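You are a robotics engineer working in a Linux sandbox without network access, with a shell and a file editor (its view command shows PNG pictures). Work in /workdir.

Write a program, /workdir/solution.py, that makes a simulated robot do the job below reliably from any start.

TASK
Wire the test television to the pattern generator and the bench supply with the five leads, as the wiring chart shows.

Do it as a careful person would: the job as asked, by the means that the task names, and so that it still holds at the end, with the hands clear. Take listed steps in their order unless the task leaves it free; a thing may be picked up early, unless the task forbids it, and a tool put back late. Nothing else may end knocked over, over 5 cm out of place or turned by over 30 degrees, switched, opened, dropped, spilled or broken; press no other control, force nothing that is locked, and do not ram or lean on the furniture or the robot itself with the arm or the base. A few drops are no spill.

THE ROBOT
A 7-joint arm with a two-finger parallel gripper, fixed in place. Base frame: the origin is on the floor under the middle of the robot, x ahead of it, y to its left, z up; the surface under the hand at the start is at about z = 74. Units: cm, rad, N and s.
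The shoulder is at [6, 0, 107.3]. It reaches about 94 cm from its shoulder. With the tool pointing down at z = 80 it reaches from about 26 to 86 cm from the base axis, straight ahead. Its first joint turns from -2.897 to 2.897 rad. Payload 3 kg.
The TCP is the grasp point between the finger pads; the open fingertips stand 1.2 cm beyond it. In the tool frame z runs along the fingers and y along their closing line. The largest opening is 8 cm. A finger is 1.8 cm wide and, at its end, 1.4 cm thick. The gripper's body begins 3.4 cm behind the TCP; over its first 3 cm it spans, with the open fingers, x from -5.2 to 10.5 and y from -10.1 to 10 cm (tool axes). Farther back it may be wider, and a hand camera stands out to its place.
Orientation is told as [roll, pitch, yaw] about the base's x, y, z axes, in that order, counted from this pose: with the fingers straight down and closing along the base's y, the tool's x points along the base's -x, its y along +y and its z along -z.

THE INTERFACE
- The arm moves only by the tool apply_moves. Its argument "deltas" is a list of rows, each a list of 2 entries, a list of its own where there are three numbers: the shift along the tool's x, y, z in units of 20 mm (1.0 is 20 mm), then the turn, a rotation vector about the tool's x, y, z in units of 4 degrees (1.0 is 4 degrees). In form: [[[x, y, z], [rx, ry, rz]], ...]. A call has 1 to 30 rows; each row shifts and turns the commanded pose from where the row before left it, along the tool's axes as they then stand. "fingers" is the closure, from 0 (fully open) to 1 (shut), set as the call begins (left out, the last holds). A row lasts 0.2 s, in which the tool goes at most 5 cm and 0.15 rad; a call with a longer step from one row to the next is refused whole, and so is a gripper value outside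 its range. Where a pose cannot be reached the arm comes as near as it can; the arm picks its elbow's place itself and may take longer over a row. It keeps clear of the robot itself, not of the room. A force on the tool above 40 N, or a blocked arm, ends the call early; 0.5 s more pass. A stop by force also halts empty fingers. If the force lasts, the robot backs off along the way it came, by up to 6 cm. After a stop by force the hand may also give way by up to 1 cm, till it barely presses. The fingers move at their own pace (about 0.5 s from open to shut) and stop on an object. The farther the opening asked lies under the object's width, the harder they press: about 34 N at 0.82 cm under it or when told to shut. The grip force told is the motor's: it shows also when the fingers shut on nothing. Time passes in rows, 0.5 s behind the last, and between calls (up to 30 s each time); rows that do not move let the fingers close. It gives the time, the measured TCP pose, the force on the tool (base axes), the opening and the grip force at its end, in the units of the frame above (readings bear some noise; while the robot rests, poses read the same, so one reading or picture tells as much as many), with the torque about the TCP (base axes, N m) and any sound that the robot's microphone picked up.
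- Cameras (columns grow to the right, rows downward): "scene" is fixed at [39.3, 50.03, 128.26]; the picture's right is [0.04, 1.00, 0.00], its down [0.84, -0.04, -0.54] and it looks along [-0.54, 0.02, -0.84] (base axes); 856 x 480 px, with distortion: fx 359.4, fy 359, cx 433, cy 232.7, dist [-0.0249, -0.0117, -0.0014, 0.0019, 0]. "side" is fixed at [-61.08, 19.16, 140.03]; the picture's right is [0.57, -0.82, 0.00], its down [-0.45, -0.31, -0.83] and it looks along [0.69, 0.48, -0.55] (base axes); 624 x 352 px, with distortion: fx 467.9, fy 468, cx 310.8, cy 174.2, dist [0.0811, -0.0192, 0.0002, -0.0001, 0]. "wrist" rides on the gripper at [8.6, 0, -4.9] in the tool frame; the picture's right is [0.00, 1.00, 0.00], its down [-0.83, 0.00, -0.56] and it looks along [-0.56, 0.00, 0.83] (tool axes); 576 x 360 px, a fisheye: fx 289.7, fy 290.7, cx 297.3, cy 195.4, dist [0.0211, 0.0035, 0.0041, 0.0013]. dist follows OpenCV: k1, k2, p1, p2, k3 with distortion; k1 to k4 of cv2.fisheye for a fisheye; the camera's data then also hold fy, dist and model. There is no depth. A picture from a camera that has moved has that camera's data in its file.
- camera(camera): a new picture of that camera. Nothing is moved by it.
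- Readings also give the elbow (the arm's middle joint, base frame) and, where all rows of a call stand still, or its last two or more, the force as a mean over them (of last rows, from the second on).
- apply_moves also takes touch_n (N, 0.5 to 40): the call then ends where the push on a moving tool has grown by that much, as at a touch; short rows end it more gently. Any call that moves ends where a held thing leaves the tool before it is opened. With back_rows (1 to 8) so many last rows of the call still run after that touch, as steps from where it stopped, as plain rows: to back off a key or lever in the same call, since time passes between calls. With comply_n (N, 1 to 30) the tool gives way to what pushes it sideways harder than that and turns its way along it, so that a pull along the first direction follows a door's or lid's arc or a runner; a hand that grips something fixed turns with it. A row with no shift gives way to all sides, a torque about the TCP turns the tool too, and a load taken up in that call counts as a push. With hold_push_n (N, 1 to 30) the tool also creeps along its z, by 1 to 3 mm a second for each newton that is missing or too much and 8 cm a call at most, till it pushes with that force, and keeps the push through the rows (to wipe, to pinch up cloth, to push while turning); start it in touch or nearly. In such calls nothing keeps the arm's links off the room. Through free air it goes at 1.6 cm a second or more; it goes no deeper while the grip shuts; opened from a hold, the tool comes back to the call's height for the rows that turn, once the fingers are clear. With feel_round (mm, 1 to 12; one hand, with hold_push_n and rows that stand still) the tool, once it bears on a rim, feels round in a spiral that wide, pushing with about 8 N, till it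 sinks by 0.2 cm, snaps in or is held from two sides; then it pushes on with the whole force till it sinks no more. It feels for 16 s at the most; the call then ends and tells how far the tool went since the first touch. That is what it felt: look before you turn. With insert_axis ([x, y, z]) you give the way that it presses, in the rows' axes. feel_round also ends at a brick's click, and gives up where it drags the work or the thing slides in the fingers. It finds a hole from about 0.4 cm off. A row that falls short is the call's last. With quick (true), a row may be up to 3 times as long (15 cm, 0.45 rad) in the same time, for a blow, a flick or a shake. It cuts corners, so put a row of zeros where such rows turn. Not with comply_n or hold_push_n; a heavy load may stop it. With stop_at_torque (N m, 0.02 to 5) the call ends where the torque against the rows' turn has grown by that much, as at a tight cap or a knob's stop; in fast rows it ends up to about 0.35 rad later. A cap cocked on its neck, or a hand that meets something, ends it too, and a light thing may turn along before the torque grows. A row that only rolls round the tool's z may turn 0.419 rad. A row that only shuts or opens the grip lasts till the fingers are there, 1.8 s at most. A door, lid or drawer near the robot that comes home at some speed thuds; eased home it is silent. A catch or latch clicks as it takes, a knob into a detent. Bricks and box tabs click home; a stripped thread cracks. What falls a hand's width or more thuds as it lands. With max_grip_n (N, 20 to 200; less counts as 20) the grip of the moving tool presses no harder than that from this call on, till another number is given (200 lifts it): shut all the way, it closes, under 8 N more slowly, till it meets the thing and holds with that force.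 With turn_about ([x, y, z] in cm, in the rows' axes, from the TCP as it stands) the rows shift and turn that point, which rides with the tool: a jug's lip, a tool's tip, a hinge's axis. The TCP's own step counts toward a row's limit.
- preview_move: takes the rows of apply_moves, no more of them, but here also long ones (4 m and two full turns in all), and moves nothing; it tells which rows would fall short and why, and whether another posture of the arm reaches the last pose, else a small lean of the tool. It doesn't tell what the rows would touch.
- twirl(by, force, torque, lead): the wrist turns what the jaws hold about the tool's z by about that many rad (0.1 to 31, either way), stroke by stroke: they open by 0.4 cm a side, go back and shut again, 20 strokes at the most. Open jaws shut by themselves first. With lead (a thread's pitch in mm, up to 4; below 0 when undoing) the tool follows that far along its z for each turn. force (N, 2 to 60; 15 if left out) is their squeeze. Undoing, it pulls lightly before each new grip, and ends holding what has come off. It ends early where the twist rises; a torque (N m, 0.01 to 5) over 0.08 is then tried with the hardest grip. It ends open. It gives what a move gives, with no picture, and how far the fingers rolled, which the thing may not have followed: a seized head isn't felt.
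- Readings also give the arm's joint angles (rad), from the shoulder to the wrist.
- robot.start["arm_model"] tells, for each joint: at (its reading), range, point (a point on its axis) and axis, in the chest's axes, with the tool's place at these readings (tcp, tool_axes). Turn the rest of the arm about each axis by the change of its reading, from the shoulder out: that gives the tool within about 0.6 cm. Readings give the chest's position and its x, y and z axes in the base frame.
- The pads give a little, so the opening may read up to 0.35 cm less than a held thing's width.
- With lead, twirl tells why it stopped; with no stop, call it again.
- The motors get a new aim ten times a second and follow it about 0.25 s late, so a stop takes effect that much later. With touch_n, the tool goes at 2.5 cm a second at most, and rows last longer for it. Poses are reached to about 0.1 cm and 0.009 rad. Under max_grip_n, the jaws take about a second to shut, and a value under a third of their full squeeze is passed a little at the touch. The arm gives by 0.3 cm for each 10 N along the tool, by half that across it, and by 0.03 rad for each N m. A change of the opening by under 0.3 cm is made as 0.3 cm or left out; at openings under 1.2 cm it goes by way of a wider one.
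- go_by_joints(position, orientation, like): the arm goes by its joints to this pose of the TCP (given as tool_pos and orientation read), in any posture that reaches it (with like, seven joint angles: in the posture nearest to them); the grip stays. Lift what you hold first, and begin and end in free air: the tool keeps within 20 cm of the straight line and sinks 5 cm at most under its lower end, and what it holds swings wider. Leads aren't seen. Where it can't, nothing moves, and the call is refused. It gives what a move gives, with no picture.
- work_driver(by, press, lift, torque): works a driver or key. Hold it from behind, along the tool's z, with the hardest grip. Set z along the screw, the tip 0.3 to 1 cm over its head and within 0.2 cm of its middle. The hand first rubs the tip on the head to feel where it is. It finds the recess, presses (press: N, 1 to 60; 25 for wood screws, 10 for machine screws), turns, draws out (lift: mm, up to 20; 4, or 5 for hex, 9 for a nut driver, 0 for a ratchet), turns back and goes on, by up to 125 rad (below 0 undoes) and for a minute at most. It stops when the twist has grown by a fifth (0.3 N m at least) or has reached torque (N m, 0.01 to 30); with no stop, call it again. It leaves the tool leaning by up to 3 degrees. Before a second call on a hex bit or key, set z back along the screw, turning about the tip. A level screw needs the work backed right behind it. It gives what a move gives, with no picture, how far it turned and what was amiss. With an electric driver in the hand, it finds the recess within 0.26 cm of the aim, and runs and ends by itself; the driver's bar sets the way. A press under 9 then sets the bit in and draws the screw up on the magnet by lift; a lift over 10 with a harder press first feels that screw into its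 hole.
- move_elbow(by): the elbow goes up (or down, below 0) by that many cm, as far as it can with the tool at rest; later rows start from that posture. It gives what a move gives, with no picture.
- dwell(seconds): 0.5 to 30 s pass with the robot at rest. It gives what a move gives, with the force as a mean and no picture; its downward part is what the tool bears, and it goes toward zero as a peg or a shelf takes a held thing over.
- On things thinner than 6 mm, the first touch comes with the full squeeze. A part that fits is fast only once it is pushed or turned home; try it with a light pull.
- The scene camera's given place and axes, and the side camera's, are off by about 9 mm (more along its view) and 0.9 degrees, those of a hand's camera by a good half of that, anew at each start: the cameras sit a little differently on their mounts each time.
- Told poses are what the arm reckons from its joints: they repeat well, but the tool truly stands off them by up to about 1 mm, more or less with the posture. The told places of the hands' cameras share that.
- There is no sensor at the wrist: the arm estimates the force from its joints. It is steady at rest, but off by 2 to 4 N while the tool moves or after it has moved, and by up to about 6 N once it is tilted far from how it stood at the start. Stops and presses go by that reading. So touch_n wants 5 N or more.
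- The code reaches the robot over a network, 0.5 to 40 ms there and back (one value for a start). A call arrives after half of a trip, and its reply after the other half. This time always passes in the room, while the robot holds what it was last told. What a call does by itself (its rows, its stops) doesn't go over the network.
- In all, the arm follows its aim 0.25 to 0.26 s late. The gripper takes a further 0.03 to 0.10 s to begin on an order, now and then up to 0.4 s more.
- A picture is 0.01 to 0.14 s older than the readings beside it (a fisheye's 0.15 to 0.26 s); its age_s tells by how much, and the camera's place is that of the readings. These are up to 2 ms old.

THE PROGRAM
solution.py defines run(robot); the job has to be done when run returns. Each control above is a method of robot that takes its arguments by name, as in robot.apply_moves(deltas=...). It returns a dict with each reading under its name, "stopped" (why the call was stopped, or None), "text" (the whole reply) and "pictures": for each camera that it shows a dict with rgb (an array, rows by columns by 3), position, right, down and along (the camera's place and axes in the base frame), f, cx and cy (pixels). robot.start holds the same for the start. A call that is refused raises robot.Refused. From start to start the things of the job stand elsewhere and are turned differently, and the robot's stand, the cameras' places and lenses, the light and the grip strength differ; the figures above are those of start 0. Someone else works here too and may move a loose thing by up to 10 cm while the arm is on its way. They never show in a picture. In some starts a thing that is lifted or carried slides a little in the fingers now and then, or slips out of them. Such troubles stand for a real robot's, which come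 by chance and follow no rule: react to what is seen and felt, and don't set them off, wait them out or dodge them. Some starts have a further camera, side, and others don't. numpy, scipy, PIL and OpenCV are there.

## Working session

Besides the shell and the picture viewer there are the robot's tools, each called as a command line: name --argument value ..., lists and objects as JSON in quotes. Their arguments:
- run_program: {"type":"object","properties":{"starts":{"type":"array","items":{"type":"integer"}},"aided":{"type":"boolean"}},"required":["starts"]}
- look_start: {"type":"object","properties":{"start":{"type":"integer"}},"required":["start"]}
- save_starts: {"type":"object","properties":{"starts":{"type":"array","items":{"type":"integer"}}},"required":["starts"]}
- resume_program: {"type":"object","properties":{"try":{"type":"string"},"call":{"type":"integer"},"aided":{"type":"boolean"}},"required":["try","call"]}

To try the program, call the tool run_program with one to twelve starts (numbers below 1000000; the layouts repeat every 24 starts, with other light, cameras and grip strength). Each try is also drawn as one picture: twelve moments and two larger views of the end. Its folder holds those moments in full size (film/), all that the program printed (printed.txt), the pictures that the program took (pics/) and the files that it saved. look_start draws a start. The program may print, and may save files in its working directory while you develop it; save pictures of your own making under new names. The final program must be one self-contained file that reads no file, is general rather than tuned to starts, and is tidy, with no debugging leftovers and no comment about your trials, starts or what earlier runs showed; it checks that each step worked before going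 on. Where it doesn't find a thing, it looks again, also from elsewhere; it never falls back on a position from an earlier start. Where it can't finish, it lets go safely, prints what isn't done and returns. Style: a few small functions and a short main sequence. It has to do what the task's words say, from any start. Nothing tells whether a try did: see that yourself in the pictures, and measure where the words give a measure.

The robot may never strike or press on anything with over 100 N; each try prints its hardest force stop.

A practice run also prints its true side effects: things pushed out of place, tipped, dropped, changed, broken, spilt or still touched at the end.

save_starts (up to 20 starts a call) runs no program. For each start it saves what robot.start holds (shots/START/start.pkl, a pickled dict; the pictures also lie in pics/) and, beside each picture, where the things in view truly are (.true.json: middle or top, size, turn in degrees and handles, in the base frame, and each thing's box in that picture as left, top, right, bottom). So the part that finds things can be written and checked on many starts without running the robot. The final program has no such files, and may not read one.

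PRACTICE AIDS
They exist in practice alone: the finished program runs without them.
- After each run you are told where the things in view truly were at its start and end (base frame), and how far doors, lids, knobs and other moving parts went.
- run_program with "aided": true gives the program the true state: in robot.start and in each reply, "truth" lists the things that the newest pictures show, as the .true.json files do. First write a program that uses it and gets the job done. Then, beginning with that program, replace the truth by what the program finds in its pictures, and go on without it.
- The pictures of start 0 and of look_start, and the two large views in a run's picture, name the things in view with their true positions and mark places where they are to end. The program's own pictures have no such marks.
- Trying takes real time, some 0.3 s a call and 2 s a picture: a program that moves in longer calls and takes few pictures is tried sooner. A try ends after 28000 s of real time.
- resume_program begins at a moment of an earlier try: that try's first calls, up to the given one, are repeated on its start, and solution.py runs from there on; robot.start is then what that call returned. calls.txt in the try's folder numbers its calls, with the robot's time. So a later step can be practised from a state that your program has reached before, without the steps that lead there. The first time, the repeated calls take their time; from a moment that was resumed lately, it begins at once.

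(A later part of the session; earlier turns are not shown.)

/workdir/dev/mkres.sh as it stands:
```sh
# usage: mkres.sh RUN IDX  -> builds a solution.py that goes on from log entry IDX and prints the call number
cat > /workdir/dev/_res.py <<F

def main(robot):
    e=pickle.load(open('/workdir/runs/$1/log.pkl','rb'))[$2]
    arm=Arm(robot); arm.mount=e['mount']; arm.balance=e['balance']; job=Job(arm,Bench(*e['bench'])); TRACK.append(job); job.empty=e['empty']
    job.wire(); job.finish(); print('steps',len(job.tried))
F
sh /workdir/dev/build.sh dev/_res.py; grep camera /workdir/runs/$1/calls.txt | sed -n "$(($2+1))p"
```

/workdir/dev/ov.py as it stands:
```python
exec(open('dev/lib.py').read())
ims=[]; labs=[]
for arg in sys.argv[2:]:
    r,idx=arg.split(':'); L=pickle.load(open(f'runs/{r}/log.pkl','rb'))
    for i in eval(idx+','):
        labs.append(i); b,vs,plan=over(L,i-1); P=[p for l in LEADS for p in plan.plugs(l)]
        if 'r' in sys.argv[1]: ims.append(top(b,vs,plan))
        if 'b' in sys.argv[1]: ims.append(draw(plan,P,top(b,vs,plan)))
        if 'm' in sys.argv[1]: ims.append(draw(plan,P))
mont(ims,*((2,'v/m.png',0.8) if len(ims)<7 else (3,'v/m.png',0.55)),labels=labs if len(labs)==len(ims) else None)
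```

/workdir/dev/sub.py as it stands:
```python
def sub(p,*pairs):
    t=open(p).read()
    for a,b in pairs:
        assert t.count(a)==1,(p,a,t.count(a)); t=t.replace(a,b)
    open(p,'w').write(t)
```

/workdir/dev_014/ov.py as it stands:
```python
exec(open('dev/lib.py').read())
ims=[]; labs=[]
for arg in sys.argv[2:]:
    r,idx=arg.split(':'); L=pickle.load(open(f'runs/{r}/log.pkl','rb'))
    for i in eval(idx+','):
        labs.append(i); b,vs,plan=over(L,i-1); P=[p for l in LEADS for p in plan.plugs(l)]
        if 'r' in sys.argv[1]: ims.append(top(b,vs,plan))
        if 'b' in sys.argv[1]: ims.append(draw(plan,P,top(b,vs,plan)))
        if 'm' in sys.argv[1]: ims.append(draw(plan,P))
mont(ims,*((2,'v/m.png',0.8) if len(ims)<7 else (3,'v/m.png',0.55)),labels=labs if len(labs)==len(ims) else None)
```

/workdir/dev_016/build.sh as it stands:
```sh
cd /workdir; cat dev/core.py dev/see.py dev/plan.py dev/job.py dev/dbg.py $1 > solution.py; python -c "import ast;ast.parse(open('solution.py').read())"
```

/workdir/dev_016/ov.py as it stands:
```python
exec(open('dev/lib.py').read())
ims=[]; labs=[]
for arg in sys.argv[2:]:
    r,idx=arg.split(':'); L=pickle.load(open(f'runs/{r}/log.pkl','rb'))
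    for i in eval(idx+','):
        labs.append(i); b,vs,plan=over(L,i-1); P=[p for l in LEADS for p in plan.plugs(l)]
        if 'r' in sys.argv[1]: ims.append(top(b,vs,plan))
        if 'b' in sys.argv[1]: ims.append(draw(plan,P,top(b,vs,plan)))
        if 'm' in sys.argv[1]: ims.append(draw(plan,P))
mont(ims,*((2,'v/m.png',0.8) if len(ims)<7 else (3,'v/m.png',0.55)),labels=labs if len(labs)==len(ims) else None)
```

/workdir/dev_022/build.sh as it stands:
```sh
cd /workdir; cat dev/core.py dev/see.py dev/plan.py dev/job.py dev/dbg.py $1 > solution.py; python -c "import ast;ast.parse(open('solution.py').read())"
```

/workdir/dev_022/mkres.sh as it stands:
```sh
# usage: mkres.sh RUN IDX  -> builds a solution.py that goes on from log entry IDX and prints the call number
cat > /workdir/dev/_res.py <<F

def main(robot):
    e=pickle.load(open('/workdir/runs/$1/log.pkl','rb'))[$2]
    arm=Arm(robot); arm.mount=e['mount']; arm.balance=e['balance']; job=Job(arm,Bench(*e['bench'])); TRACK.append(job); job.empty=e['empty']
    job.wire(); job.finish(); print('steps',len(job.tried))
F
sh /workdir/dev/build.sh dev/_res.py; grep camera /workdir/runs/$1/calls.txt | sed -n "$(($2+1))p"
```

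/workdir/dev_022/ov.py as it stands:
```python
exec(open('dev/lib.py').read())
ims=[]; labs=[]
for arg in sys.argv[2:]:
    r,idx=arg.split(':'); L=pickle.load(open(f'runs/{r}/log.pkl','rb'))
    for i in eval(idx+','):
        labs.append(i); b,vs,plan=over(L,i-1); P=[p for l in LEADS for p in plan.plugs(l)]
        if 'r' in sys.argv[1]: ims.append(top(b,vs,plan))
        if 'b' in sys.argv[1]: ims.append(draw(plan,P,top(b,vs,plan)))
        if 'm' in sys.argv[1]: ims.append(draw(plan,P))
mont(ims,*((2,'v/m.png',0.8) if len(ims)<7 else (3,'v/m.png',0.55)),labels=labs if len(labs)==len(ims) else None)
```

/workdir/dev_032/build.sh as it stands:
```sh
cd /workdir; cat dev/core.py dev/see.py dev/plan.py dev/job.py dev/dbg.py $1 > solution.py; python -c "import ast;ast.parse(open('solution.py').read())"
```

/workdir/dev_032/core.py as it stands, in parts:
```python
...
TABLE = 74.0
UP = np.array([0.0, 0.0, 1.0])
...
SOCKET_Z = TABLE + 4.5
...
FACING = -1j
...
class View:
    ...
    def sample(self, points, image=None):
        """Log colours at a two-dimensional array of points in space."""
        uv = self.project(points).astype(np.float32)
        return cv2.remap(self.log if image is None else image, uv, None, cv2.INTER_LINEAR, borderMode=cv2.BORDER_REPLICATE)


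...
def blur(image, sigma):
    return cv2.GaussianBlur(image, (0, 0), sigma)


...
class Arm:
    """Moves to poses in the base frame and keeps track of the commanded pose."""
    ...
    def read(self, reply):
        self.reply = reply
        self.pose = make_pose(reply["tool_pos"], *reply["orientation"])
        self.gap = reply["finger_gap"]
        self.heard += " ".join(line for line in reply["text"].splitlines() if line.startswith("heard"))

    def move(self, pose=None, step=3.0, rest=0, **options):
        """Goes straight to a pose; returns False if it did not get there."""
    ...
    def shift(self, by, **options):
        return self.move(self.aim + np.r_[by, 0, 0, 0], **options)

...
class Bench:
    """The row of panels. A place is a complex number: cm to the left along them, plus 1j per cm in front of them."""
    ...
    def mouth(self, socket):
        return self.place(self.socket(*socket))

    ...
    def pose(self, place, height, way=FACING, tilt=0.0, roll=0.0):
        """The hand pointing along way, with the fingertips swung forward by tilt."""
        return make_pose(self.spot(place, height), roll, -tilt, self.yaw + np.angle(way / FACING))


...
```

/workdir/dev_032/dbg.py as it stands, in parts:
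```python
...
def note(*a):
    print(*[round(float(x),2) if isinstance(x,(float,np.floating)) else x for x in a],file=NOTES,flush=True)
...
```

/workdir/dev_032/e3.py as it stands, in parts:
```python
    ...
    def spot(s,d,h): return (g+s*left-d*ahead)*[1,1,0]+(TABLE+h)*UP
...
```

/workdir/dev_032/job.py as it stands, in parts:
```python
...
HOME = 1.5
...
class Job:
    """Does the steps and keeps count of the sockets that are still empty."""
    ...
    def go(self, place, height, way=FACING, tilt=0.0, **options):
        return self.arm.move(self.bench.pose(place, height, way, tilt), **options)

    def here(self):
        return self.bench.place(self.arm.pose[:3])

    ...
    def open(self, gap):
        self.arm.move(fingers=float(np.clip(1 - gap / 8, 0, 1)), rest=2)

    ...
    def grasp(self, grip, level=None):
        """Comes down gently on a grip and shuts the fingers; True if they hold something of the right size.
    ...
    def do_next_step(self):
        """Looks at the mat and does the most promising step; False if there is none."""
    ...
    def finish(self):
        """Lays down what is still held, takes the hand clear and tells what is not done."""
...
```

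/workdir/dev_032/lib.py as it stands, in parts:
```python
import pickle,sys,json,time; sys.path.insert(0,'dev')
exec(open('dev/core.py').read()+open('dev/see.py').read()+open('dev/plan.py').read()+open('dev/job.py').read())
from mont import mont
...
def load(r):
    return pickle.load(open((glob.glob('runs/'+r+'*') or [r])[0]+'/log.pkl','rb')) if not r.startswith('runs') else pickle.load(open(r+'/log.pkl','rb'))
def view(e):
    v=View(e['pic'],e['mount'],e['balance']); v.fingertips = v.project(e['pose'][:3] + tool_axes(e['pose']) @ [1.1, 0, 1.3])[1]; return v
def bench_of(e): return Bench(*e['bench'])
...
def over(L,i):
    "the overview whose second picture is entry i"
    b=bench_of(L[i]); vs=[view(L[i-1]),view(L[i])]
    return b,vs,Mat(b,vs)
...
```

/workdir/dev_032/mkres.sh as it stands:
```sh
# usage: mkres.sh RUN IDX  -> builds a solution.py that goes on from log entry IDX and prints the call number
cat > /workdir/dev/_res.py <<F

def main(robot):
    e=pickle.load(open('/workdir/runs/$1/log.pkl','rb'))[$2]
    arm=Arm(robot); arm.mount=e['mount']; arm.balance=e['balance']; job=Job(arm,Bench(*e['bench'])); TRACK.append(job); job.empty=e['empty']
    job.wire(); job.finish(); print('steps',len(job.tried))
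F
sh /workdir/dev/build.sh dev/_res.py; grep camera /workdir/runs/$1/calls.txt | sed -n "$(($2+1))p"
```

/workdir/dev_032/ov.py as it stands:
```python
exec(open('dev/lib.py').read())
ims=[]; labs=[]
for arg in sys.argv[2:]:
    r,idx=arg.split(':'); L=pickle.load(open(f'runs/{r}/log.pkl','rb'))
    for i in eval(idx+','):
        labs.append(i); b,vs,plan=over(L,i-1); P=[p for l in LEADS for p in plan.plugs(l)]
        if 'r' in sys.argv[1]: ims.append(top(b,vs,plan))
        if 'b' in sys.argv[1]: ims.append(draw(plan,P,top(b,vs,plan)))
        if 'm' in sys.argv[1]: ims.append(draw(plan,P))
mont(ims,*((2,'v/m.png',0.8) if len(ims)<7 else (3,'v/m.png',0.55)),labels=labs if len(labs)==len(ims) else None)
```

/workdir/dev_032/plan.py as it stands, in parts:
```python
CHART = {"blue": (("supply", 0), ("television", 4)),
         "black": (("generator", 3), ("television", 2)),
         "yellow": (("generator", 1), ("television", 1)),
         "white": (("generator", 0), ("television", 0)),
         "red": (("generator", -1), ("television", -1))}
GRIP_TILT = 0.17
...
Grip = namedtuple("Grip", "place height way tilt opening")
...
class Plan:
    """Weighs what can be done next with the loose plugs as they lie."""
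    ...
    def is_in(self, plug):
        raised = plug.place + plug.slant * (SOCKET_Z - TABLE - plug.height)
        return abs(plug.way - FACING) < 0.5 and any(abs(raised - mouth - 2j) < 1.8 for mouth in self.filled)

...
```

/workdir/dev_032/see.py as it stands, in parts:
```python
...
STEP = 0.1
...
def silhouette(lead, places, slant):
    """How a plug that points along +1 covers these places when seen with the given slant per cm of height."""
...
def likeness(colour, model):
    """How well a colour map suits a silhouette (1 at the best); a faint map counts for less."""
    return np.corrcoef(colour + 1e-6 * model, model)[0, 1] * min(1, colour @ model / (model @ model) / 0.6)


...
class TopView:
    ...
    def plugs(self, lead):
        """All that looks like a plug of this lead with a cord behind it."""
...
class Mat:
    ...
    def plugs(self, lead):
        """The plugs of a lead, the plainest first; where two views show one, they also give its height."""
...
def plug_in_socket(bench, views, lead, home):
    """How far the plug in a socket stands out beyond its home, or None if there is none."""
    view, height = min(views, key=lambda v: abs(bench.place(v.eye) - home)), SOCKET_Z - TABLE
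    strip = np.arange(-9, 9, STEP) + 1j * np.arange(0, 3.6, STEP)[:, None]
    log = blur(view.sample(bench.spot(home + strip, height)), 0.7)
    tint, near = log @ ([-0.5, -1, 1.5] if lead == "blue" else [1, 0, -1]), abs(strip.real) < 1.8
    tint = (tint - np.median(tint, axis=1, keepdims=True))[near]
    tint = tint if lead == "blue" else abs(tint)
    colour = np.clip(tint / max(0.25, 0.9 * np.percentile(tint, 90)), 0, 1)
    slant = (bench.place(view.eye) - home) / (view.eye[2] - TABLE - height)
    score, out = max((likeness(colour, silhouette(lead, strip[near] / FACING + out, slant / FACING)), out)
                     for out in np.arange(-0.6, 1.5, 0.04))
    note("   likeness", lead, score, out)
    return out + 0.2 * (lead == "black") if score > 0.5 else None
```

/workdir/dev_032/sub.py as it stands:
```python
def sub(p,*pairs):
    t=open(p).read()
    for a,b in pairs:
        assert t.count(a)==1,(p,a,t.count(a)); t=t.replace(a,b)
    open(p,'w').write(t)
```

```bash
cd /workdir && cat > dev/e12.py <<'EOF'

def tr(job,tag,lead='red'):
    arm=job.arm; rep=arm.robot.camera(camera='wrist'); b=job.bench; p=job.here()
    T=[t for t in rep['truth'] if t['name'].startswith(lead) and t['name'].endswith('plug')]
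    t=min(T,key=lambda t:abs(b.place(np.array(t['centre']))+30.7-1j)) if T else None
    note('  TRUTH',tag,'tcp',np.round(p,2),arm.pose[2]-TABLE,'F',np.round(arm.reply['force']),'gap',arm.gap,t and (t['centre'],'tilt',t['tilt'],'yaw',t['yaw']),arm.heard); arm.heard=''
ph=Job.push_home
def push_home(self,*a):
    r=ph(self,*a); tr(self,'post'); return r
Job.push_home=push_home
def let_go(self):
    arm=self.arm; ah=self.bench.ahead
    self.open(self.arm.gap + 0.9); tr(self,'opened')
    arm.shift(5*UP-1.5*ah); tr(self,'left')
    place=self.bench.mouth(('television',-1))+1j*(HOME+0.3)
    self.grasp(Grip(place, SOCKET_Z - TABLE + 0.8, FACING, GRIP_TILT, 2.2)); tr(self,'regrip')
    for total in (0.15,0.3,0.45,0.6,0.8):
        arm.aim=arm.pose
        arm.shift(-total*ah,step=0.1,rest=2); tr(self,'pulled %.2f'%total)
        self.open(2.0); tr(self,'  released')
        arm.aim=arm.pose; arm.move(fingers=1.0,rest=4)
        arm.shift(1.2*ah,step=0.1,touch_n=28); tr(self,'  pushed')
        self.open(2.0); self.go(place,SOCKET_Z-TABLE+0.8,tilt=GRIP_TILT,rest=1); tr(self,'  released'); arm.move(fingers=1.0,rest=4)
    self.open(2.0); arm.shift(5*UP-1.5*ah)
Job.let_go=let_go
def main(robot):
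    e=pickle.load(open('/workdir/runs/032_start104/log.pkl','rb'))[58]
    arm=Arm(robot); arm.mount=e['mount']; arm.balance=e['balance']; job=Job(arm,Bench(*e['bench'])); TRACK.append(job); job.empty=e['empty']
    job.do_next_step(); job.finish()
EOF
sh dev/mkres.sh 032_start104 58; sh dev/build.sh dev/e12.py
```

```text
302 486.5 s camera
```

resume_program --try "032_start104" --call 302 --aided true

```text
start 104: the program ran to its end; ended at 619 s after 96 calls; force stops 0; side effects: none; picture: runs/033_start104/film.png
truly, at the start (base frame, cm): blue power lead middle [59.5, -0.5, 74.3]; blue power plug middle [61.1, 24.9, 74.6], turned -3.0 degrees; blue power plug middle [58.1, -25.9, 74.6], turned 177.0 degrees; black digital lead middle [65.7, -7.2, 74.3]; black digital plug middle [64.1, 17.9, 74.6], turned -6.0 degrees; black digital plug middle [67.6, -32.4, 74.6], turned -175.0 degrees; yellow video lead middle [50.4, 5.5, 74.3]; yellow video plug middle [51.2, 31.2, 74.6], turned -2.0 degrees; yellow video plug middle [49.7, -20.2, 74.7], turned 178.0 degrees; white audio lead middle [65.8, 3.0, 74.4]; white audio plug middle [68.2, 28.0, 74.6], turned 5.0 degrees; white audio plug middle [64.8, -21.3, 74.6], turned -160.0 degrees; red audio lead middle [50.9, -4.3, 74.3]; red audio plug middle [55.0, 21.1, 74.6], turned -9.0 degrees; red audio plug middle [47.2, -29.7, 74.6], turned 172.0 degrees; white spacer middle [54.7, 33.1, 74.6], turned 90.0 degrees
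truly, at the end (base frame, cm): blue power lead middle [60.9, 3.8, 76.4]; blue power plug middle [71.7, 19.4, 78.5], turned -90.0 degrees; blue power plug middle [71.7, -11.4, 78.5], turned -90.0 degrees; black digital lead middle [61.0, -3.9, 75.9]; black digital plug middle [71.6, 11.9, 78.5], turned -90.0 degrees; black digital plug middle [71.6, -18.8, 78.5], turned -90.0 degrees; yellow video lead middle [56.8, -3.3, 75.2]; yellow video plug middle [71.9, 4.5, 78.5], turned -90.0 degrees; yellow video plug middle [49.2, -24.7, 74.7], turned 151.0 degrees; white audio lead middle [61.2, -10.5, 76.3]; white audio plug middle [71.9, 0.8, 78.5], turned -90.0 degrees; white audio plug middle [71.9, -26.2, 78.5], turned -90.0 degrees; red audio lead middle [60.4, -14.8, 76.1]; red audio plug middle [71.9, -2.9, 78.5], turned -90.0 degrees; red audio plug middle [71.9, -29.9, 78.4], turned -90.0 degrees
Not done: the yellow lead is not plugged into the television.
```

```bash
cd /workdir && cut -c1-170 runs/033_start104/notes.txt | tail -n +3
```

```text
2 PLUG_IN red (-31.2+26.4j) grip (-0.3-0j) 1.62 0.17 2.2
  close (0.02-0.04j) 0.73 0.98
  down (-30.8+26.4j) 1.6 F [0 0 0] gap 2.21 
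  shut (-30.8+26.4j) 1.59 F [0 0 0] gap 1.15 
  carried (-30.6+9j) 8.52 F [0 1 0] gap 1.15 
  pre (-30.6+3.9j) 5.48 F [-1  0  2] gap 1.15 
  feel (-30.6+2.3j) 5.26 F [-2 -1  0] gap 1.15 row 5: it sank and bears again, or is held from two sides; 
  short (0.1+0.28j)
  more (-30.6+2.3j) 5.27 F [-2  0  0] gap 1.15 row 9: F changed by as much as was aske
  short (0.08+0.26j)
  rock 0.08
  feel (-30.6+2.4j) 5.23 F [-1 -1  1] gap 1.15 row 5: it sank and bears again, or is held from two sides; 
  short (0.16+0.35j)
  more (-30.6+2.3j) 5.26 F [-2 -1  4] gap 1.15 row 10: F changed by as much as was ask
  short (0.12+0.27j)
  rock -0.08
  feel (-30.6+2.2j) 5.65 F [-2 -1  1] gap 1.15 row 5: it sank and bears again, or is held from two sides; 
  short (0.13+0.17j)
  more (-30.6+1.6j) 5.49 F [-21   4   4] gap 1.15  heard: snap
  short (0.11-0.44j)
  TRUTH post tcp (-30.6+1.57j) 5.49 F [-21.   4.   4.] gap 1.15 ([71.9, -29.8, 78.6], 'tilt', 88, 'yaw', -91.0) heard: snap
  TRUTH opened tcp (-30.6+1.57j) 5.49 F [-1.  0.  0.] gap 2.06 ([71.9, -29.8, 78.5], 'tilt', 89, 'yaw', -91.0) 
  TRUTH left tcp (-30.59+2.52j) 10.48 F [-1.  1.  0.] gap 2.06 ([71.9, -29.8, 78.5], 'tilt', 89, 'yaw', -91.0) 
  down (-30.7+1.8j) 5.37 F [0 1 2] gap 2.06 
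  shut (-30.6+1.8j) 5.36 F [-1  3  2] gap 1.18 
  TRUTH regrip tcp (-30.63+1.8j) 5.36 F [-1.  3.  2.] gap 1.18 ([71.9, -29.9, 78.5], 'tilt', 90, 'yaw', -89.0) 
  TRUTH pulled 0.15 tcp (-30.63+1.81j) 5.35 F [1. 2. 2.] gap 1.18 ([71.9, -29.9, 78.5], 'tilt', 90, 'yaw', -89.0) 
  TRUTH   released tcp (-30.66+1.94j) 5.39 F [-0.  0.  1.] gap 1.97 ([71.9, -29.9, 78.5], 'tilt', 90, 'yaw', -90.0) 
  TRUTH   pushed tcp (-30.63+1.92j) 5.39 F [-4.  4.  2.] gap 1.15 ([71.9, -29.9, 78.5], 'tilt', 90, 'yaw', -90.0) 
  TRUTH   released tcp (-30.73+1.83j) 5.28 F [-0.  0.  1.] gap 1.95 ([71.9, -29.9, 78.5], 'tilt', 90, 'yaw', -90.0) 
  TRUTH pulled 0.30 tcp (-30.63+1.86j) 5.24 F [6. 3. 1.] gap 1.18 ([71.9, -29.9, 78.5], 'tilt', 91, 'yaw', -89.0) 
  TRUTH   released tcp (-30.62+1.85j) 5.24 F [-0.  1.  1.] gap 1.97 ([71.9, -29.9, 78.5], 'tilt', 91, 'yaw', -90.0) 
  TRUTH   pushed tcp (-30.62+1.82j) 5.22 F [-2.  3.  2.] gap 1.18 ([71.9, -29.9, 78.5], 'tilt', 91, 'yaw', -89.0) 
  TRUTH   released tcp (-30.84+1.8j) 5.37 F [ 0. -0.  1.] gap 1.97 ([71.9, -29.9, 78.5], 'tilt', 91, 'yaw', -90.0) 
  TRUTH pulled 0.45 tcp (-30.65+1.97j) 5.3 F [8. 2. 1.] gap 1.15 ([71.8, -29.9, 78.4], 'tilt', 92, 'yaw', -89.0) 
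  TRUTH   released tcp (-30.64+1.97j) 5.3 F [ 0. -0.  1.] gap 1.95 ([71.8, -29.9, 78.4], 'tilt', 91, 'yaw', -90.0) 
  TRUTH   pushed tcp (-30.62+1.8j) 5.35 F [-4.  2.  2.] gap 1.15 ([71.9, -29.9, 78.5], 'tilt', 91, 'yaw', -89.0) 
  TRUTH   released tcp (-30.95+1.79j) 5.35 F [-1.  1.  1.] gap 1.97 ([71.9, -29.9, 78.5], 'tilt', 91, 'yaw', -89.0) 
  TRUTH pulled 0.60 tcp (-30.63+2.08j) 5.26 F [7. 4. 1.] gap 1.15 ([71.6, -29.9, 78.4], 'tilt', 92, 'yaw', -90.0) 
  TRUTH   released tcp (-30.62+2.08j) 5.26 F [-1.  0.  1.] gap 1.95 ([71.6, -29.9, 78.4], 'tilt', 92, 'yaw', -90.0) 
  TRUTH   pushed tcp (-30.64+1.8j) 5.29 F [-5.  3.  4.] gap 1.15 ([71.9, -29.9, 78.5], 'tilt', 91, 'yaw', -90.0) 
  TRUTH   released tcp (-30.75+1.83j) 5.17 F [-1.  1.  0.] gap 1.95 ([71.9, -29.9, 78.5], 'tilt', 91, 'yaw', -90.0) 
  TRUTH pulled 0.80 tcp (-30.65+2.56j) 5.24 F [2. 3. 1.] gap 1.15 ([71.2, -29.9, 78.5], 'tilt', 91, 'yaw', -90.0) 
  TRUTH   released tcp (-30.74+2.59j) 5.19 F [-1.  1.  1.] gap 1.95 ([71.2, -29.8, 78.3], 'tilt', 94, 'yaw', -90.0) 
  TRUTH   pushed tcp (-30.66+1.86j) 5.26 F [-19.   8.   7.] gap 1.13 ([71.9, -29.9, 78.4], 'tilt', 94, 'yaw', -89.0) 
  TRUTH   released tcp (-30.75+1.32j) 5.19 F [-1.  1. -1.] gap 1.95 ([71.9, -29.9, 78.4], 'tilt', 91, 'yaw', -90.0) 
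```

```bash
cd /workdir; cat dev/dbg.py | head -30; cat > dev/t18.py <<'EOF'
exec(open('/workdir/dev/lib.py').read())
def fit(bench,view,lead,home):
    height=4.5
    strip = np.arange(-9, 9, STEP) + 1j * np.arange(0, 3.6, STEP)[:, None]
    log = blur(view.sample(bench.spot(home + strip, height)), 0.7)
    tint, near = log @ ([-0.5, -1, 1.5] if lead == "blue" else [1, 0, -1]), abs(strip.real) < 1.8
    tint = (tint - np.median(tint, axis=1, keepdims=True))[near]
    tint = tint if lead == "blue" else abs(tint)
    colour = np.clip(tint / max(0.25, 0.9 * np.percentile(tint, 90)), 0, 1)
    slant = (bench.place(view.eye) - home) / (view.eye[2] - TABLE - height)
    f=lambda x: silhouette(lead,(strip[near]-complex(x[0],x[1]))/FACING,slant/FACING)
    r=least_squares(lambda x: x[2]*f(x)-colour,[0,0,1],diff_step=None)
    return r.x[0],r.x[1],likeness(colour,f(r.x))
rows=[]
for run in sorted(glob.glob('runs/032_*')):
    L=load(run); out=[]
    for i in range(len(L)-4,len(L)):
        e=L[i]; b=bench_of(e); v=view(e); p=b.place(e['pose'][:3]); q=bench_of(e).place(L[i-1]['pose'][:3])
        res=[(lead,)+fit(b,v,lead,b.mouth(s)+1.5j) for lead in CHART for s in CHART[lead] if abs(b.mouth(s).real-p.real)<5]
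        out.append('%3.0f(%+d) '%(p.real,np.sign((p-q).real))+' '.join('%s%+.2f,%+.2f'%(r[0][0]+r[0][2],r[1],r[2]) for r in res))
    print(run[-3:],' | '.join(out))
EOF
python dev/t18.py
```

```text
import pickle, time, sys
np.set_printoptions(suppress=True, precision=2, linewidth=200)
LOG=[]; TRACK=[]; LIMIT=30
def look(self):
    if not self.settled: self.move(rest=2)
    if np.linalg.norm((self.pose - self.aim)[:3]) > 0.2: note('  resync',(self.pose-self.aim)[:3]); self.aim = self.pose
    rep=self.robot.camera(camera='wrist'); pic=dict(rep['pictures']['wrist'])
    v=View(pic,self.mount,self.balance); v.fingertips = v.project(self.pose[:3] + tool_axes(self.pose) @ [1.1, 0, 1.3])[1]
    job=TRACK[0] if TRACK else None
    LOG.append(dict(tag=sys._getframe(2 if sys._getframe(1).f_code.co_name=='look_from' else 1).f_code.co_name,pic=pic,pose=self.pose.copy(),truth=rep.get('truth'),gap=self.gap,mount=self.mount.copy(),balance=self.balance,clock=self.reply['clock'],
        bench=(job.bench.origins,job.bench.yaw) if job else None, empty={k:list(x) for k,x in job.empty.items()} if job else None))
    return v
Arm.look=look
NOTES=open('notes.txt','w')
def note(*a):
    print(*[round(float(x),2) if isinstance(x,(float,np.floating)) else x for x in a],file=NOTES,flush=True)
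def st(job,tag):
    arm=job.arm; r=arm.reply
    note(tag,np.round(job.bench.place(arm.pose[:3]),1),arm.pose[2]-TABLE,'F',np.round(r['force']).astype(int),'gap',arm.gap,(r['stopped'] or '')[:70].replace('stopped in row','row').replace('the force on the tool','F'),*[l for l in r['text'].split('\n') if 'heard' in l])
main=run
def run(robot):
    try: main(robot)
    finally: pickle.dump(LOG,open('log.pkl','wb'))
100  15(+1) bu+0.11,-0.07 ba-0.01,-0.32 |   0(-1) yl+0.00,-0.08 wi+0.01,-0.01 rd-0.05,-0.08 | -16(-1) bu+0.07,-0.13 ba-0.08,-0.28 | -27(-1) yl-0.01,-0.08 wi-0.06,-0.04 rd-0.02,-0.05
101  15(-1) bu-0.16,-0.09 ba-0.18,-0.29 |  -0(-1) yl+0.04,-0.09 wi+0.01,-0.09 rd+0.02,-0.13 | -16(-1) bu-0.04,-0.02 ba-0.10,-0.15 | -27(-1) yl-0.01,-0.06 wi-0.07,-0.03 rd-0.04,-0.06
102  15(+1) bu-0.07,-0.01 ba-0.17,-0.29 |  -0(-1) yl-0.07,-0.02 wi-0.14,+0.07 rd-0.13,-0.03 | -16(-1) bu+0.02,+0.03 ba-0.10,-0.17 | -25(-1) yl+0.08,+0.00 wi+0.08,-0.01
103 -27(+1) yl-0.04,-0.07 wi-0.06,-0.04 rd-0.09,-0.04 | -16(+1) bu+0.16,-0.15 ba+0.01,-0.28 |   0(+1) yl+0.02,-0.04 wi-0.03,+0.03 rd-0.04,-0.05 |  15(+1) bu-0.08,-0.04 ba-0.13,-0.34
104 -27(-1) yl+0.08,-0.07 wi+0.08,+0.04 rd+0.09,+0.17 | -16(+1) bu+0.11,-0.05 ba+0.01,-0.17 |   0(+1) yl+0.15,-0.03 wi+0.08,+0.08 rd+0.08,-0.02 |  15(+1) bu+0.04,+0.08 ba-0.03,-0.19
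105  15(+1) bu-0.07,+0.11 ba-0.04,-0.24 |   0(-1) yl-0.07,-0.07 wi-0.01,+0.02 rd-0.07,-0.04 | -16(-1) bu-0.00,-0.02 ba-0.15,-0.19 | -27(-1) yl-0.04,-0.02 wi-0.07,+0.01 rd-0.02,+0.03
106  -0(+1) yl-0.07,+0.03 wi-0.08,+0.08 rd-0.10,-0.01 |  15(+1) bu+0.05,-0.09 ba-0.11,-0.27 | -16(-1) bu-0.02,+0.05 ba-0.08,-0.16 | -25(-1) yl+0.05,+0.03 wi+0.03,+0.08
107 -27(-1) yl+0.01,+0.02 wi+0.03,+0.04 rd+0.02,+0.05 | -16(+1) bu-0.02,-0.04 ba-0.07,-0.19 |   0(+1) yl+0.00,-0.06 wi-0.03,+0.01 rd-0.04,-0.07 |  15(+1) bu+0.02,-0.08 ba+0.02,-0.25
t96   0(-1) yl+0.01,-0.02 wi-0.08,+0.12 rd-0.06,-0.01 | -16(-1) bu+0.16,-0.03 ba-0.85,+0.71 | -27(-1) yl-0.07,+0.12 wi+0.02,+0.15 rd+0.09,+0.16 | -23(+1) ba-0.19,+0.13 yl-1.43,+0.62 wi-0.49,+1.00
t97  15(+1) bu-0.00,-0.06 ba-0.11,-0.30 |  -0(-1) yl-0.06,-0.06 wi-0.08,+0.04 rd-0.09,-0.07 | -16(-1) bu+0.01,-0.03 ba-0.07,-0.21 | -25(-1) yl+0.07,-0.07 wi+0.05,-0.06
t98  -0(-1) yl+0.01,-0.09 wi-0.07,+0.05 rd-0.09,-0.12 |  15(+1) bu-0.00,-0.01 ba-0.06,-0.36 | -16(-1) bu+0.06,-0.13 ba-0.13,-0.28 | -24(-1) ba+0.00,-0.34 yl+0.01,-0.13 wi-0.03,-0.09
t99  15(-1) bu-0.05,-0.02 ba-0.18,-0.38 |   0(-1) yl-0.12,-0.12 wi-0.11,-0.06 rd-0.13,-0.14 | -16(-1) bu+0.01,-0.04 ba-0.20,-0.26 | -26(-1) yl-0.01,-0.06 wi-0.04,-0.05 rd+0.00,-0.07
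```

```bash
cd /workdir && grep -v "likeness\|options\|^tool_pos\|^orient\|^force\|^wrist\|^finger\|^joint\|^elbow\|resync\|inspected\|^t \|  elbow\|short\|unwind" runs/032_start96/notes.txt | awk '/^128 LAY/,/^234 LAY/' | cut -c1-110 | head -75; python dev/ov.py r 032_start96:128,138,160,222,234,284,314,321,348
```

```text
128 LAY_FREE black (-25.7+11.7j) grip (-14.1-0.8j) 1.33 0 1.4
  down (-12.1+15.4j) 1.63 F [-1 -1  4] gap 1.41 row 7: F changed by as much as was aske
  shut (-12.1+15.4j) 1.64 F [-1  0  2] gap 0.3 
  target (-10.3+19.7j) 173.83
  carried (-10.3+19.7j) 8.47 F [-2  2  0] gap 0.3 
130 PLUG_IN red (-34.8+28.6j) grip (-0.3+0j) 1.62 0.17 2.2
  close (0.11-0j) 0.22 0.99
  down (-34.5+28.6j) 1.58 F [0 0 1] gap 2.22 
  shut (-34.5+28.6j) 1.57 F [0 0 1] gap 1.15 
  carried (-30.9+8.9j) 8.46 F [-1 -1  1] gap 1.15 
  pre (-30.9+3.8j) 5.37 F [0 1 1] gap 1.15 
  feel (-30.7+1.9j) 5.42 F [-1 -3  0] gap 1.15 row 5: it sank and bears again, or is held from two sides;  hea
138 PLUG_IN black (-23.7+10.5j) grip (-0.3-2.9j) 1.77 0.17 8
  close (0.03+0j) -4.66 0.87
  down (-25.7+12.5j) 2.82 F [-1  2  3] gap 7.99 row 6: F changed by as much as was aske
145 PLUG_IN white (-39.4+17.3j) grip (-0.3-0j) 1.62 0.17 2.2
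  close (0.34-0.04j) 0.21 0.98
  down (-39.1+17.3j) 1.68 F [-1  1  2] gap 2.18 
  shut (-39.1+17.3j) 1.68 F [-1  1  2] gap 1.15 
  carried (-27.1+8.9j) 8.5 F [ 0 -1  0] gap 1.15 
  pre (-27.1+3.7j) 5.61 F [ 0 -1  1] gap 1.15 
  feel (-27+1.9j) 5.41 F [-1 -2  1] gap 1.15 row 5: it sank and bears again, or is held from two sides;  heard
153 PLUG_IN black (-23.8+10.6j) grip (-0.8-2.9j) 1.77 0.17 8
  close (0.27+0.04j) -4.31 0.88
  down (-25.4+13.1j) 2.75 F [-2  1  3] gap 7.96 row 6: F changed by as much as was aske
160 LAY_FREE black (-24.1+10.5j) grip (-4.2+0.4j) 1.33 0 1.4
  down (-20.8+13.2j) 1.64 F [-1  1  5] gap 1.37 row 7: F changed by as much as was aske
166 PLUG_IN black (-24+10.7j) grip (-0.8-2.9j) 1.77 0.17 8
  close (0.27+0.12j) -2.79 0.92
  down (-25.2+13.4j) 2.82 F [-2  1  4] gap 7.99 row 6: F changed by as much as was aske
173 PLUG_IN black (-23.8+10.7j) grip (-0.8-2.9j) 1.77 0.17 8
  close (0.39+0.01j) 0.74 0.92
  down (-24.8+13.4j) 2.76 F [-1  2  3] gap 7.99 row 7: F changed by as much as was aske
180 PLUG_IN black (-24.1+10.7j) grip (-0.8-2.9j) 1.77 0.17 8
  close (0.16+0.04j) -7.62 0.93
  down (-25.5+13.4j) 2.91 F [-1  0  3] gap 7.99 row 6: F changed by as much as was aske
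187 PLUG_IN black (-23.9+10.8j) grip (-0.8-2.9j) 1.77 0.17 8
  close (0.34-0.03j) 0.45 0.92
  down (-24.9+13.5j) 2.71 F [-2  2  3] gap 7.99 row 6: F changed by as much as was aske
194 LAY_FREE black (-24.1+10.7j) grip (-0.8-2.9j) 1.77 0.17 8
  close (0.3+0.01j) 0.28 0.93
  down (-25.1+13.6j) 2.85 F [-2  0  4] gap 7.99 row 6: F changed by as much as was aske
201 PLUG_IN black (-24+10.8j) grip (-0.8-2.9j) 1.77 0.17 8
  close (0.32-0.02j) 0.55 0.92
  down (-24.8+13.5j) 2.66 F [-1  2  4] gap 7.99 row 6: F changed by as much as was aske
208 PLUG_IN black (-24.1+10.8j) grip (-0.8-2.9j) 1.77 0.17 8
  close (0.34-0.01j) 1.22 0.93
  down (-25+13.7j) 2.77 F [-1  1  3] gap 7.99 row 6: F changed by as much as was aske
215 PLUG_IN black (-24.5+10.8j) grip (-0.8-2.3j) 1.77 0.17 7.64
  close (0.09+0.12j) 3.22 0.89
  down (-25+13j) 2.47 F [-2  4  5] gap 7.7 
  level (-24.9+13j) 2.53 F [-2  0  2] gap 2.0 row 7: F changed by as much as was aske
  shut (-25+13.1j) 2.56 F [-2  0  3] gap 0.3 
222 LAY_FREE black (-25+11.4j) grip (-5.2-0.2j) 1.33 0 1.4
  down (-20.2+12.9j) 1.6 F [-2  0  2] gap 1.41 row 7: F changed by as much as was aske
  shut (-20.2+13j) 1.61 F [-2 -2  3] gap 0.22 
  target (-18.9+21.8j) -13.74
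  carried (-19+21.9j) 8.44 F [-2  0  0] gap 0.22  heard: pop
234 LAY_FREE yellow (-22.8+12.8j) grip (-4.3-0.1j) 1.33 0 1.4
```

View /workdir/v/m.png

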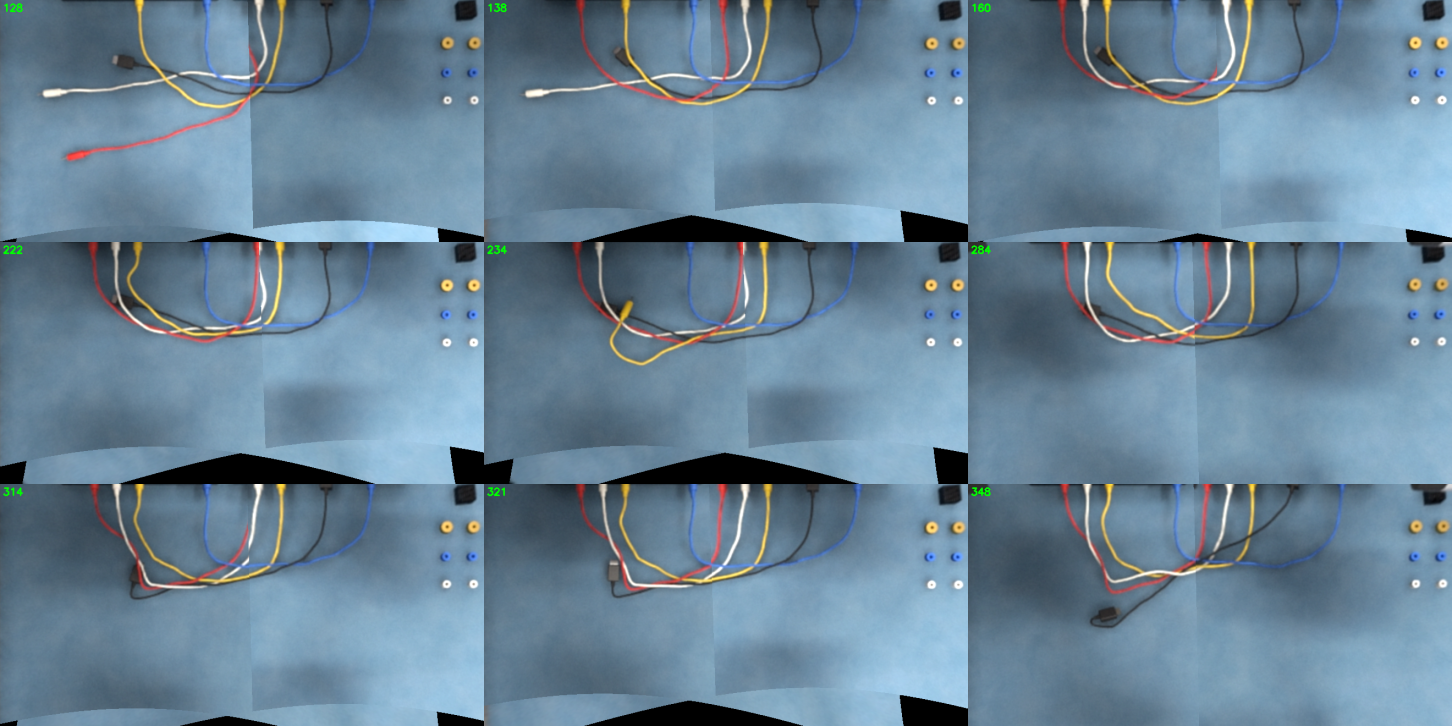

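```bash
cd /workdir && cat > /tmp/a.py <<'EOF'
exec(open('/workdir/dev/lib.py').read())
L=load('032_start96')
for i in range(39,80):
    if L[i]['tag']=='look_down' and L[i-1]['tag']=='look_down':
        b,vs,mat=over(L,i); plan=Plan(b,mat,L[i]['empty'],[])
        print(i,plan.miscounted,[(np.round(p.place,1),round(np.degrees(np.angle(p.way))),round(p.score,2),round(p.height,1),plan.is_in(p)) for p in mat.plugs('yellow')])
EOF
python /tmp/a.py | sed 's/np.complex128//g; s/np.float64//g'; grep -h "^t " runs/0{28,32}_*/notes.txt | grep -c "{"; grep -h "^t " runs/0{28,32}_*/notes.txt | wc -l
```

```text
41 {'yellow'} [((17.4+21.7j), -4, (0.99), (0.6), np.False_), ((-21.1+10.5j), -147, (0.89), (3.1), np.False_), ((-22.8+0.9j), -91, (0.74), 0.7, True)]
47 {'yellow', 'black'} [((17.6+21.7j), -4, (0.99), (0.6), np.False_), ((-21.3+10.4j), -146, (0.89), (2.8), np.False_), ((-22.8+0.9j), -92, (0.78), 0.7, True)]
54 {'black'} [((17.5+21.7j), -4, (0.99), (0.6), np.False_), ((-21.1+10.8j), -138, (0.81), (2.6), np.False_), ((-23.4+1j), -93, (0.77), 0.7, True)]
57 {'yellow'} [((17.5+21.6j), -4, (0.99), (0.6), np.False_), ((-23.9+9.6j), -144, (0.91), 0.7, np.False_)]
63 {'yellow'} [((17.5+21.7j), -3, (0.99), (0.6), np.False_), ((-23.8+9.6j), -142, (0.88), 0.7, np.False_), ((-23.2+2.5j), -91, (0.79), (4.3), True)]
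69 {'yellow'} [((16.6+21.7j), 5, (0.99), (0.6), np.False_), ((-23.5+0.9j), -92, (0.79), 0.7, True), ((-23.1+11.6j), -150, (0.87), 0.7, np.False_)]
76 {'yellow'} [((16.6+21.7j), 5, (0.99), (0.6), np.False_), ((-22+11.9j), -146, (0.94), 0.7, np.False_)]
74
500
```

```bash
cd /workdir && cat > /tmp/ed.py <<'EOF'
exec(open('dev/sub.py').read())
sub('dev/see.py',
('''    score, out = max((likeness(colour, silhouette(lead, strip[near] / FACING + out, slant / FACING)), out)
                     for out in np.arange(-0.6, 1.5, 0.04))
    note("   likeness", lead, score, out)
    return out + 0.2 * (lead == "black") if score > 0.5 else None
''','''
    def model(x):
        return silhouette(lead, (strip[near] - complex(*x[:2])) / FACING, slant / FACING)

    fits = [least_squares(lambda x: x[2] * model(x) - colour, [0, out, 1], bounds=([-0.8, -0.7, 0], [0.8, 1.5, 2]), ftol=1e-4)
            for out in (0, 0.6, 1.2)]
    x = min(fits, key=lambda fit: fit.cost).x
    note("   likeness", lead, likeness(colour, model(x)), x[1], x[0])
    return x[1] + {"black": 0.2, "white": -0.08}.get(lead, 0) if likeness(colour, model(x)) > 0.6 else None
'''))
EOF
python /tmp/ed.py; cat > dev/t19.py <<'EOF'
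exec(open('/workdir/dev/lib.py').read())
import collections
last=[]
def note(*a): last[:]=a
R=collections.defaultdict(list); t0=time.time(); n=0
for run in sorted(glob.glob('runs/032_*')):
    L=load(run); I=[i for i,e in enumerate(L) if e['tag']=='inspect']
    for k in range(0,len(I),4):
        E=[L[i] for i in I[k:k+4]]; b=bench_of(E[0]); vs=[view(e) for e in E]; n+=1
        for lead in CHART:
            for s in CHART[lead]:
                out=plug_in_socket(b,vs,lead,b.mouth(s)+1.5j); em=s in E[0]['empty'][lead]
                R[lead,em].append((last[2],last[3],last[4]))
                if (out is None)!=em or (out is not None and (out>0.08 or last[2]<0.8)): print(run[-3:],I[k],lead,s[0][:3],'empty' if em else '',np.round(last[2:],2))
for k,v in R.items():
    v=np.array(v); print(k,len(v),'score %.2f..%.2f'%(np.nanmin(v[:,0]),np.nanmax(v[:,0])),'out %.2f sd %.2f'%(np.median(v[:,1]),v[:,1].std()))
print((time.time()-t0)/n)
EOF
python dev/t19.py 2>&1 | tail -70
```

```text
104 65 blue sup  [0.98 0.08 0.04]
104 65 red tel  [0.99 0.17 0.09]
105 69 blue sup  [ 0.98  0.14 -0.18]
105 73 blue sup  [ 0.99  0.12 -0.07]
106 69 red tel  [0.98 0.09 0.05]
107 93 red tel  [ 0.02  0.7  -0.41]
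t96 99 blue tel  [-0.    1.5  -0.16]
t96 222 red tel  [0.98 0.11 0.05]
t96 228 yellow tel  [ 0.07  1.5  -0.55]
t96 234 red tel  [0.98 0.08 0.06]
t96 276 red tel  [0.98 0.1  0.02]
t96 287 white gen  [ 0.96  0.25 -0.12]
t96 287 white tel  [0.14 0.66 0.19]
t96 287 red gen  [ 0.99  0.14 -0.13]
t96 287 red tel  [ 0.02  1.5  -0.75]
t96 328 red tel  [0.98 0.09 0.1 ]
t96 336 yellow tel  [ 1.    0.08 -0.02]
t96 336 red tel  [0.98 0.1  0.11]
t96 342 black gen empty [ 0.89 -0.12 -0.8 ]
t96 348 black gen empty [ 0.88 -0.13 -0.8 ]
t96 348 yellow tel  [ 1.    0.12 -0.07]
t96 348 red tel  [0.98 0.16 0.09]
('blue', True) 25 score -0.00..0.02 out 1.50 sd 0.09
('blue', False) 121 score -0.00..0.99 out -0.04 sd 0.15
('black', True) 75 score 0.00..0.89 out 1.45 sd 0.51
('black', False) 71 score 0.88..0.98 out -0.27 sd 0.06
('yellow', False) 116 score 0.07..1.00 out -0.02 sd 0.15
('white', False) 108 score 0.14..0.98 out 0.07 sd 0.09
('red', False) 124 score 0.02..1.00 out -0.01 sd 0.16
('yellow', True) 30 score 0.00..0.09 out 1.50 sd 0.07
('white', True) 38 score 0.04..0.20 out 0.88 sd 0.52
('red', True) 22 score -0.00..0.02 out 1.49 sd 0.03
0.5720711668876752
```

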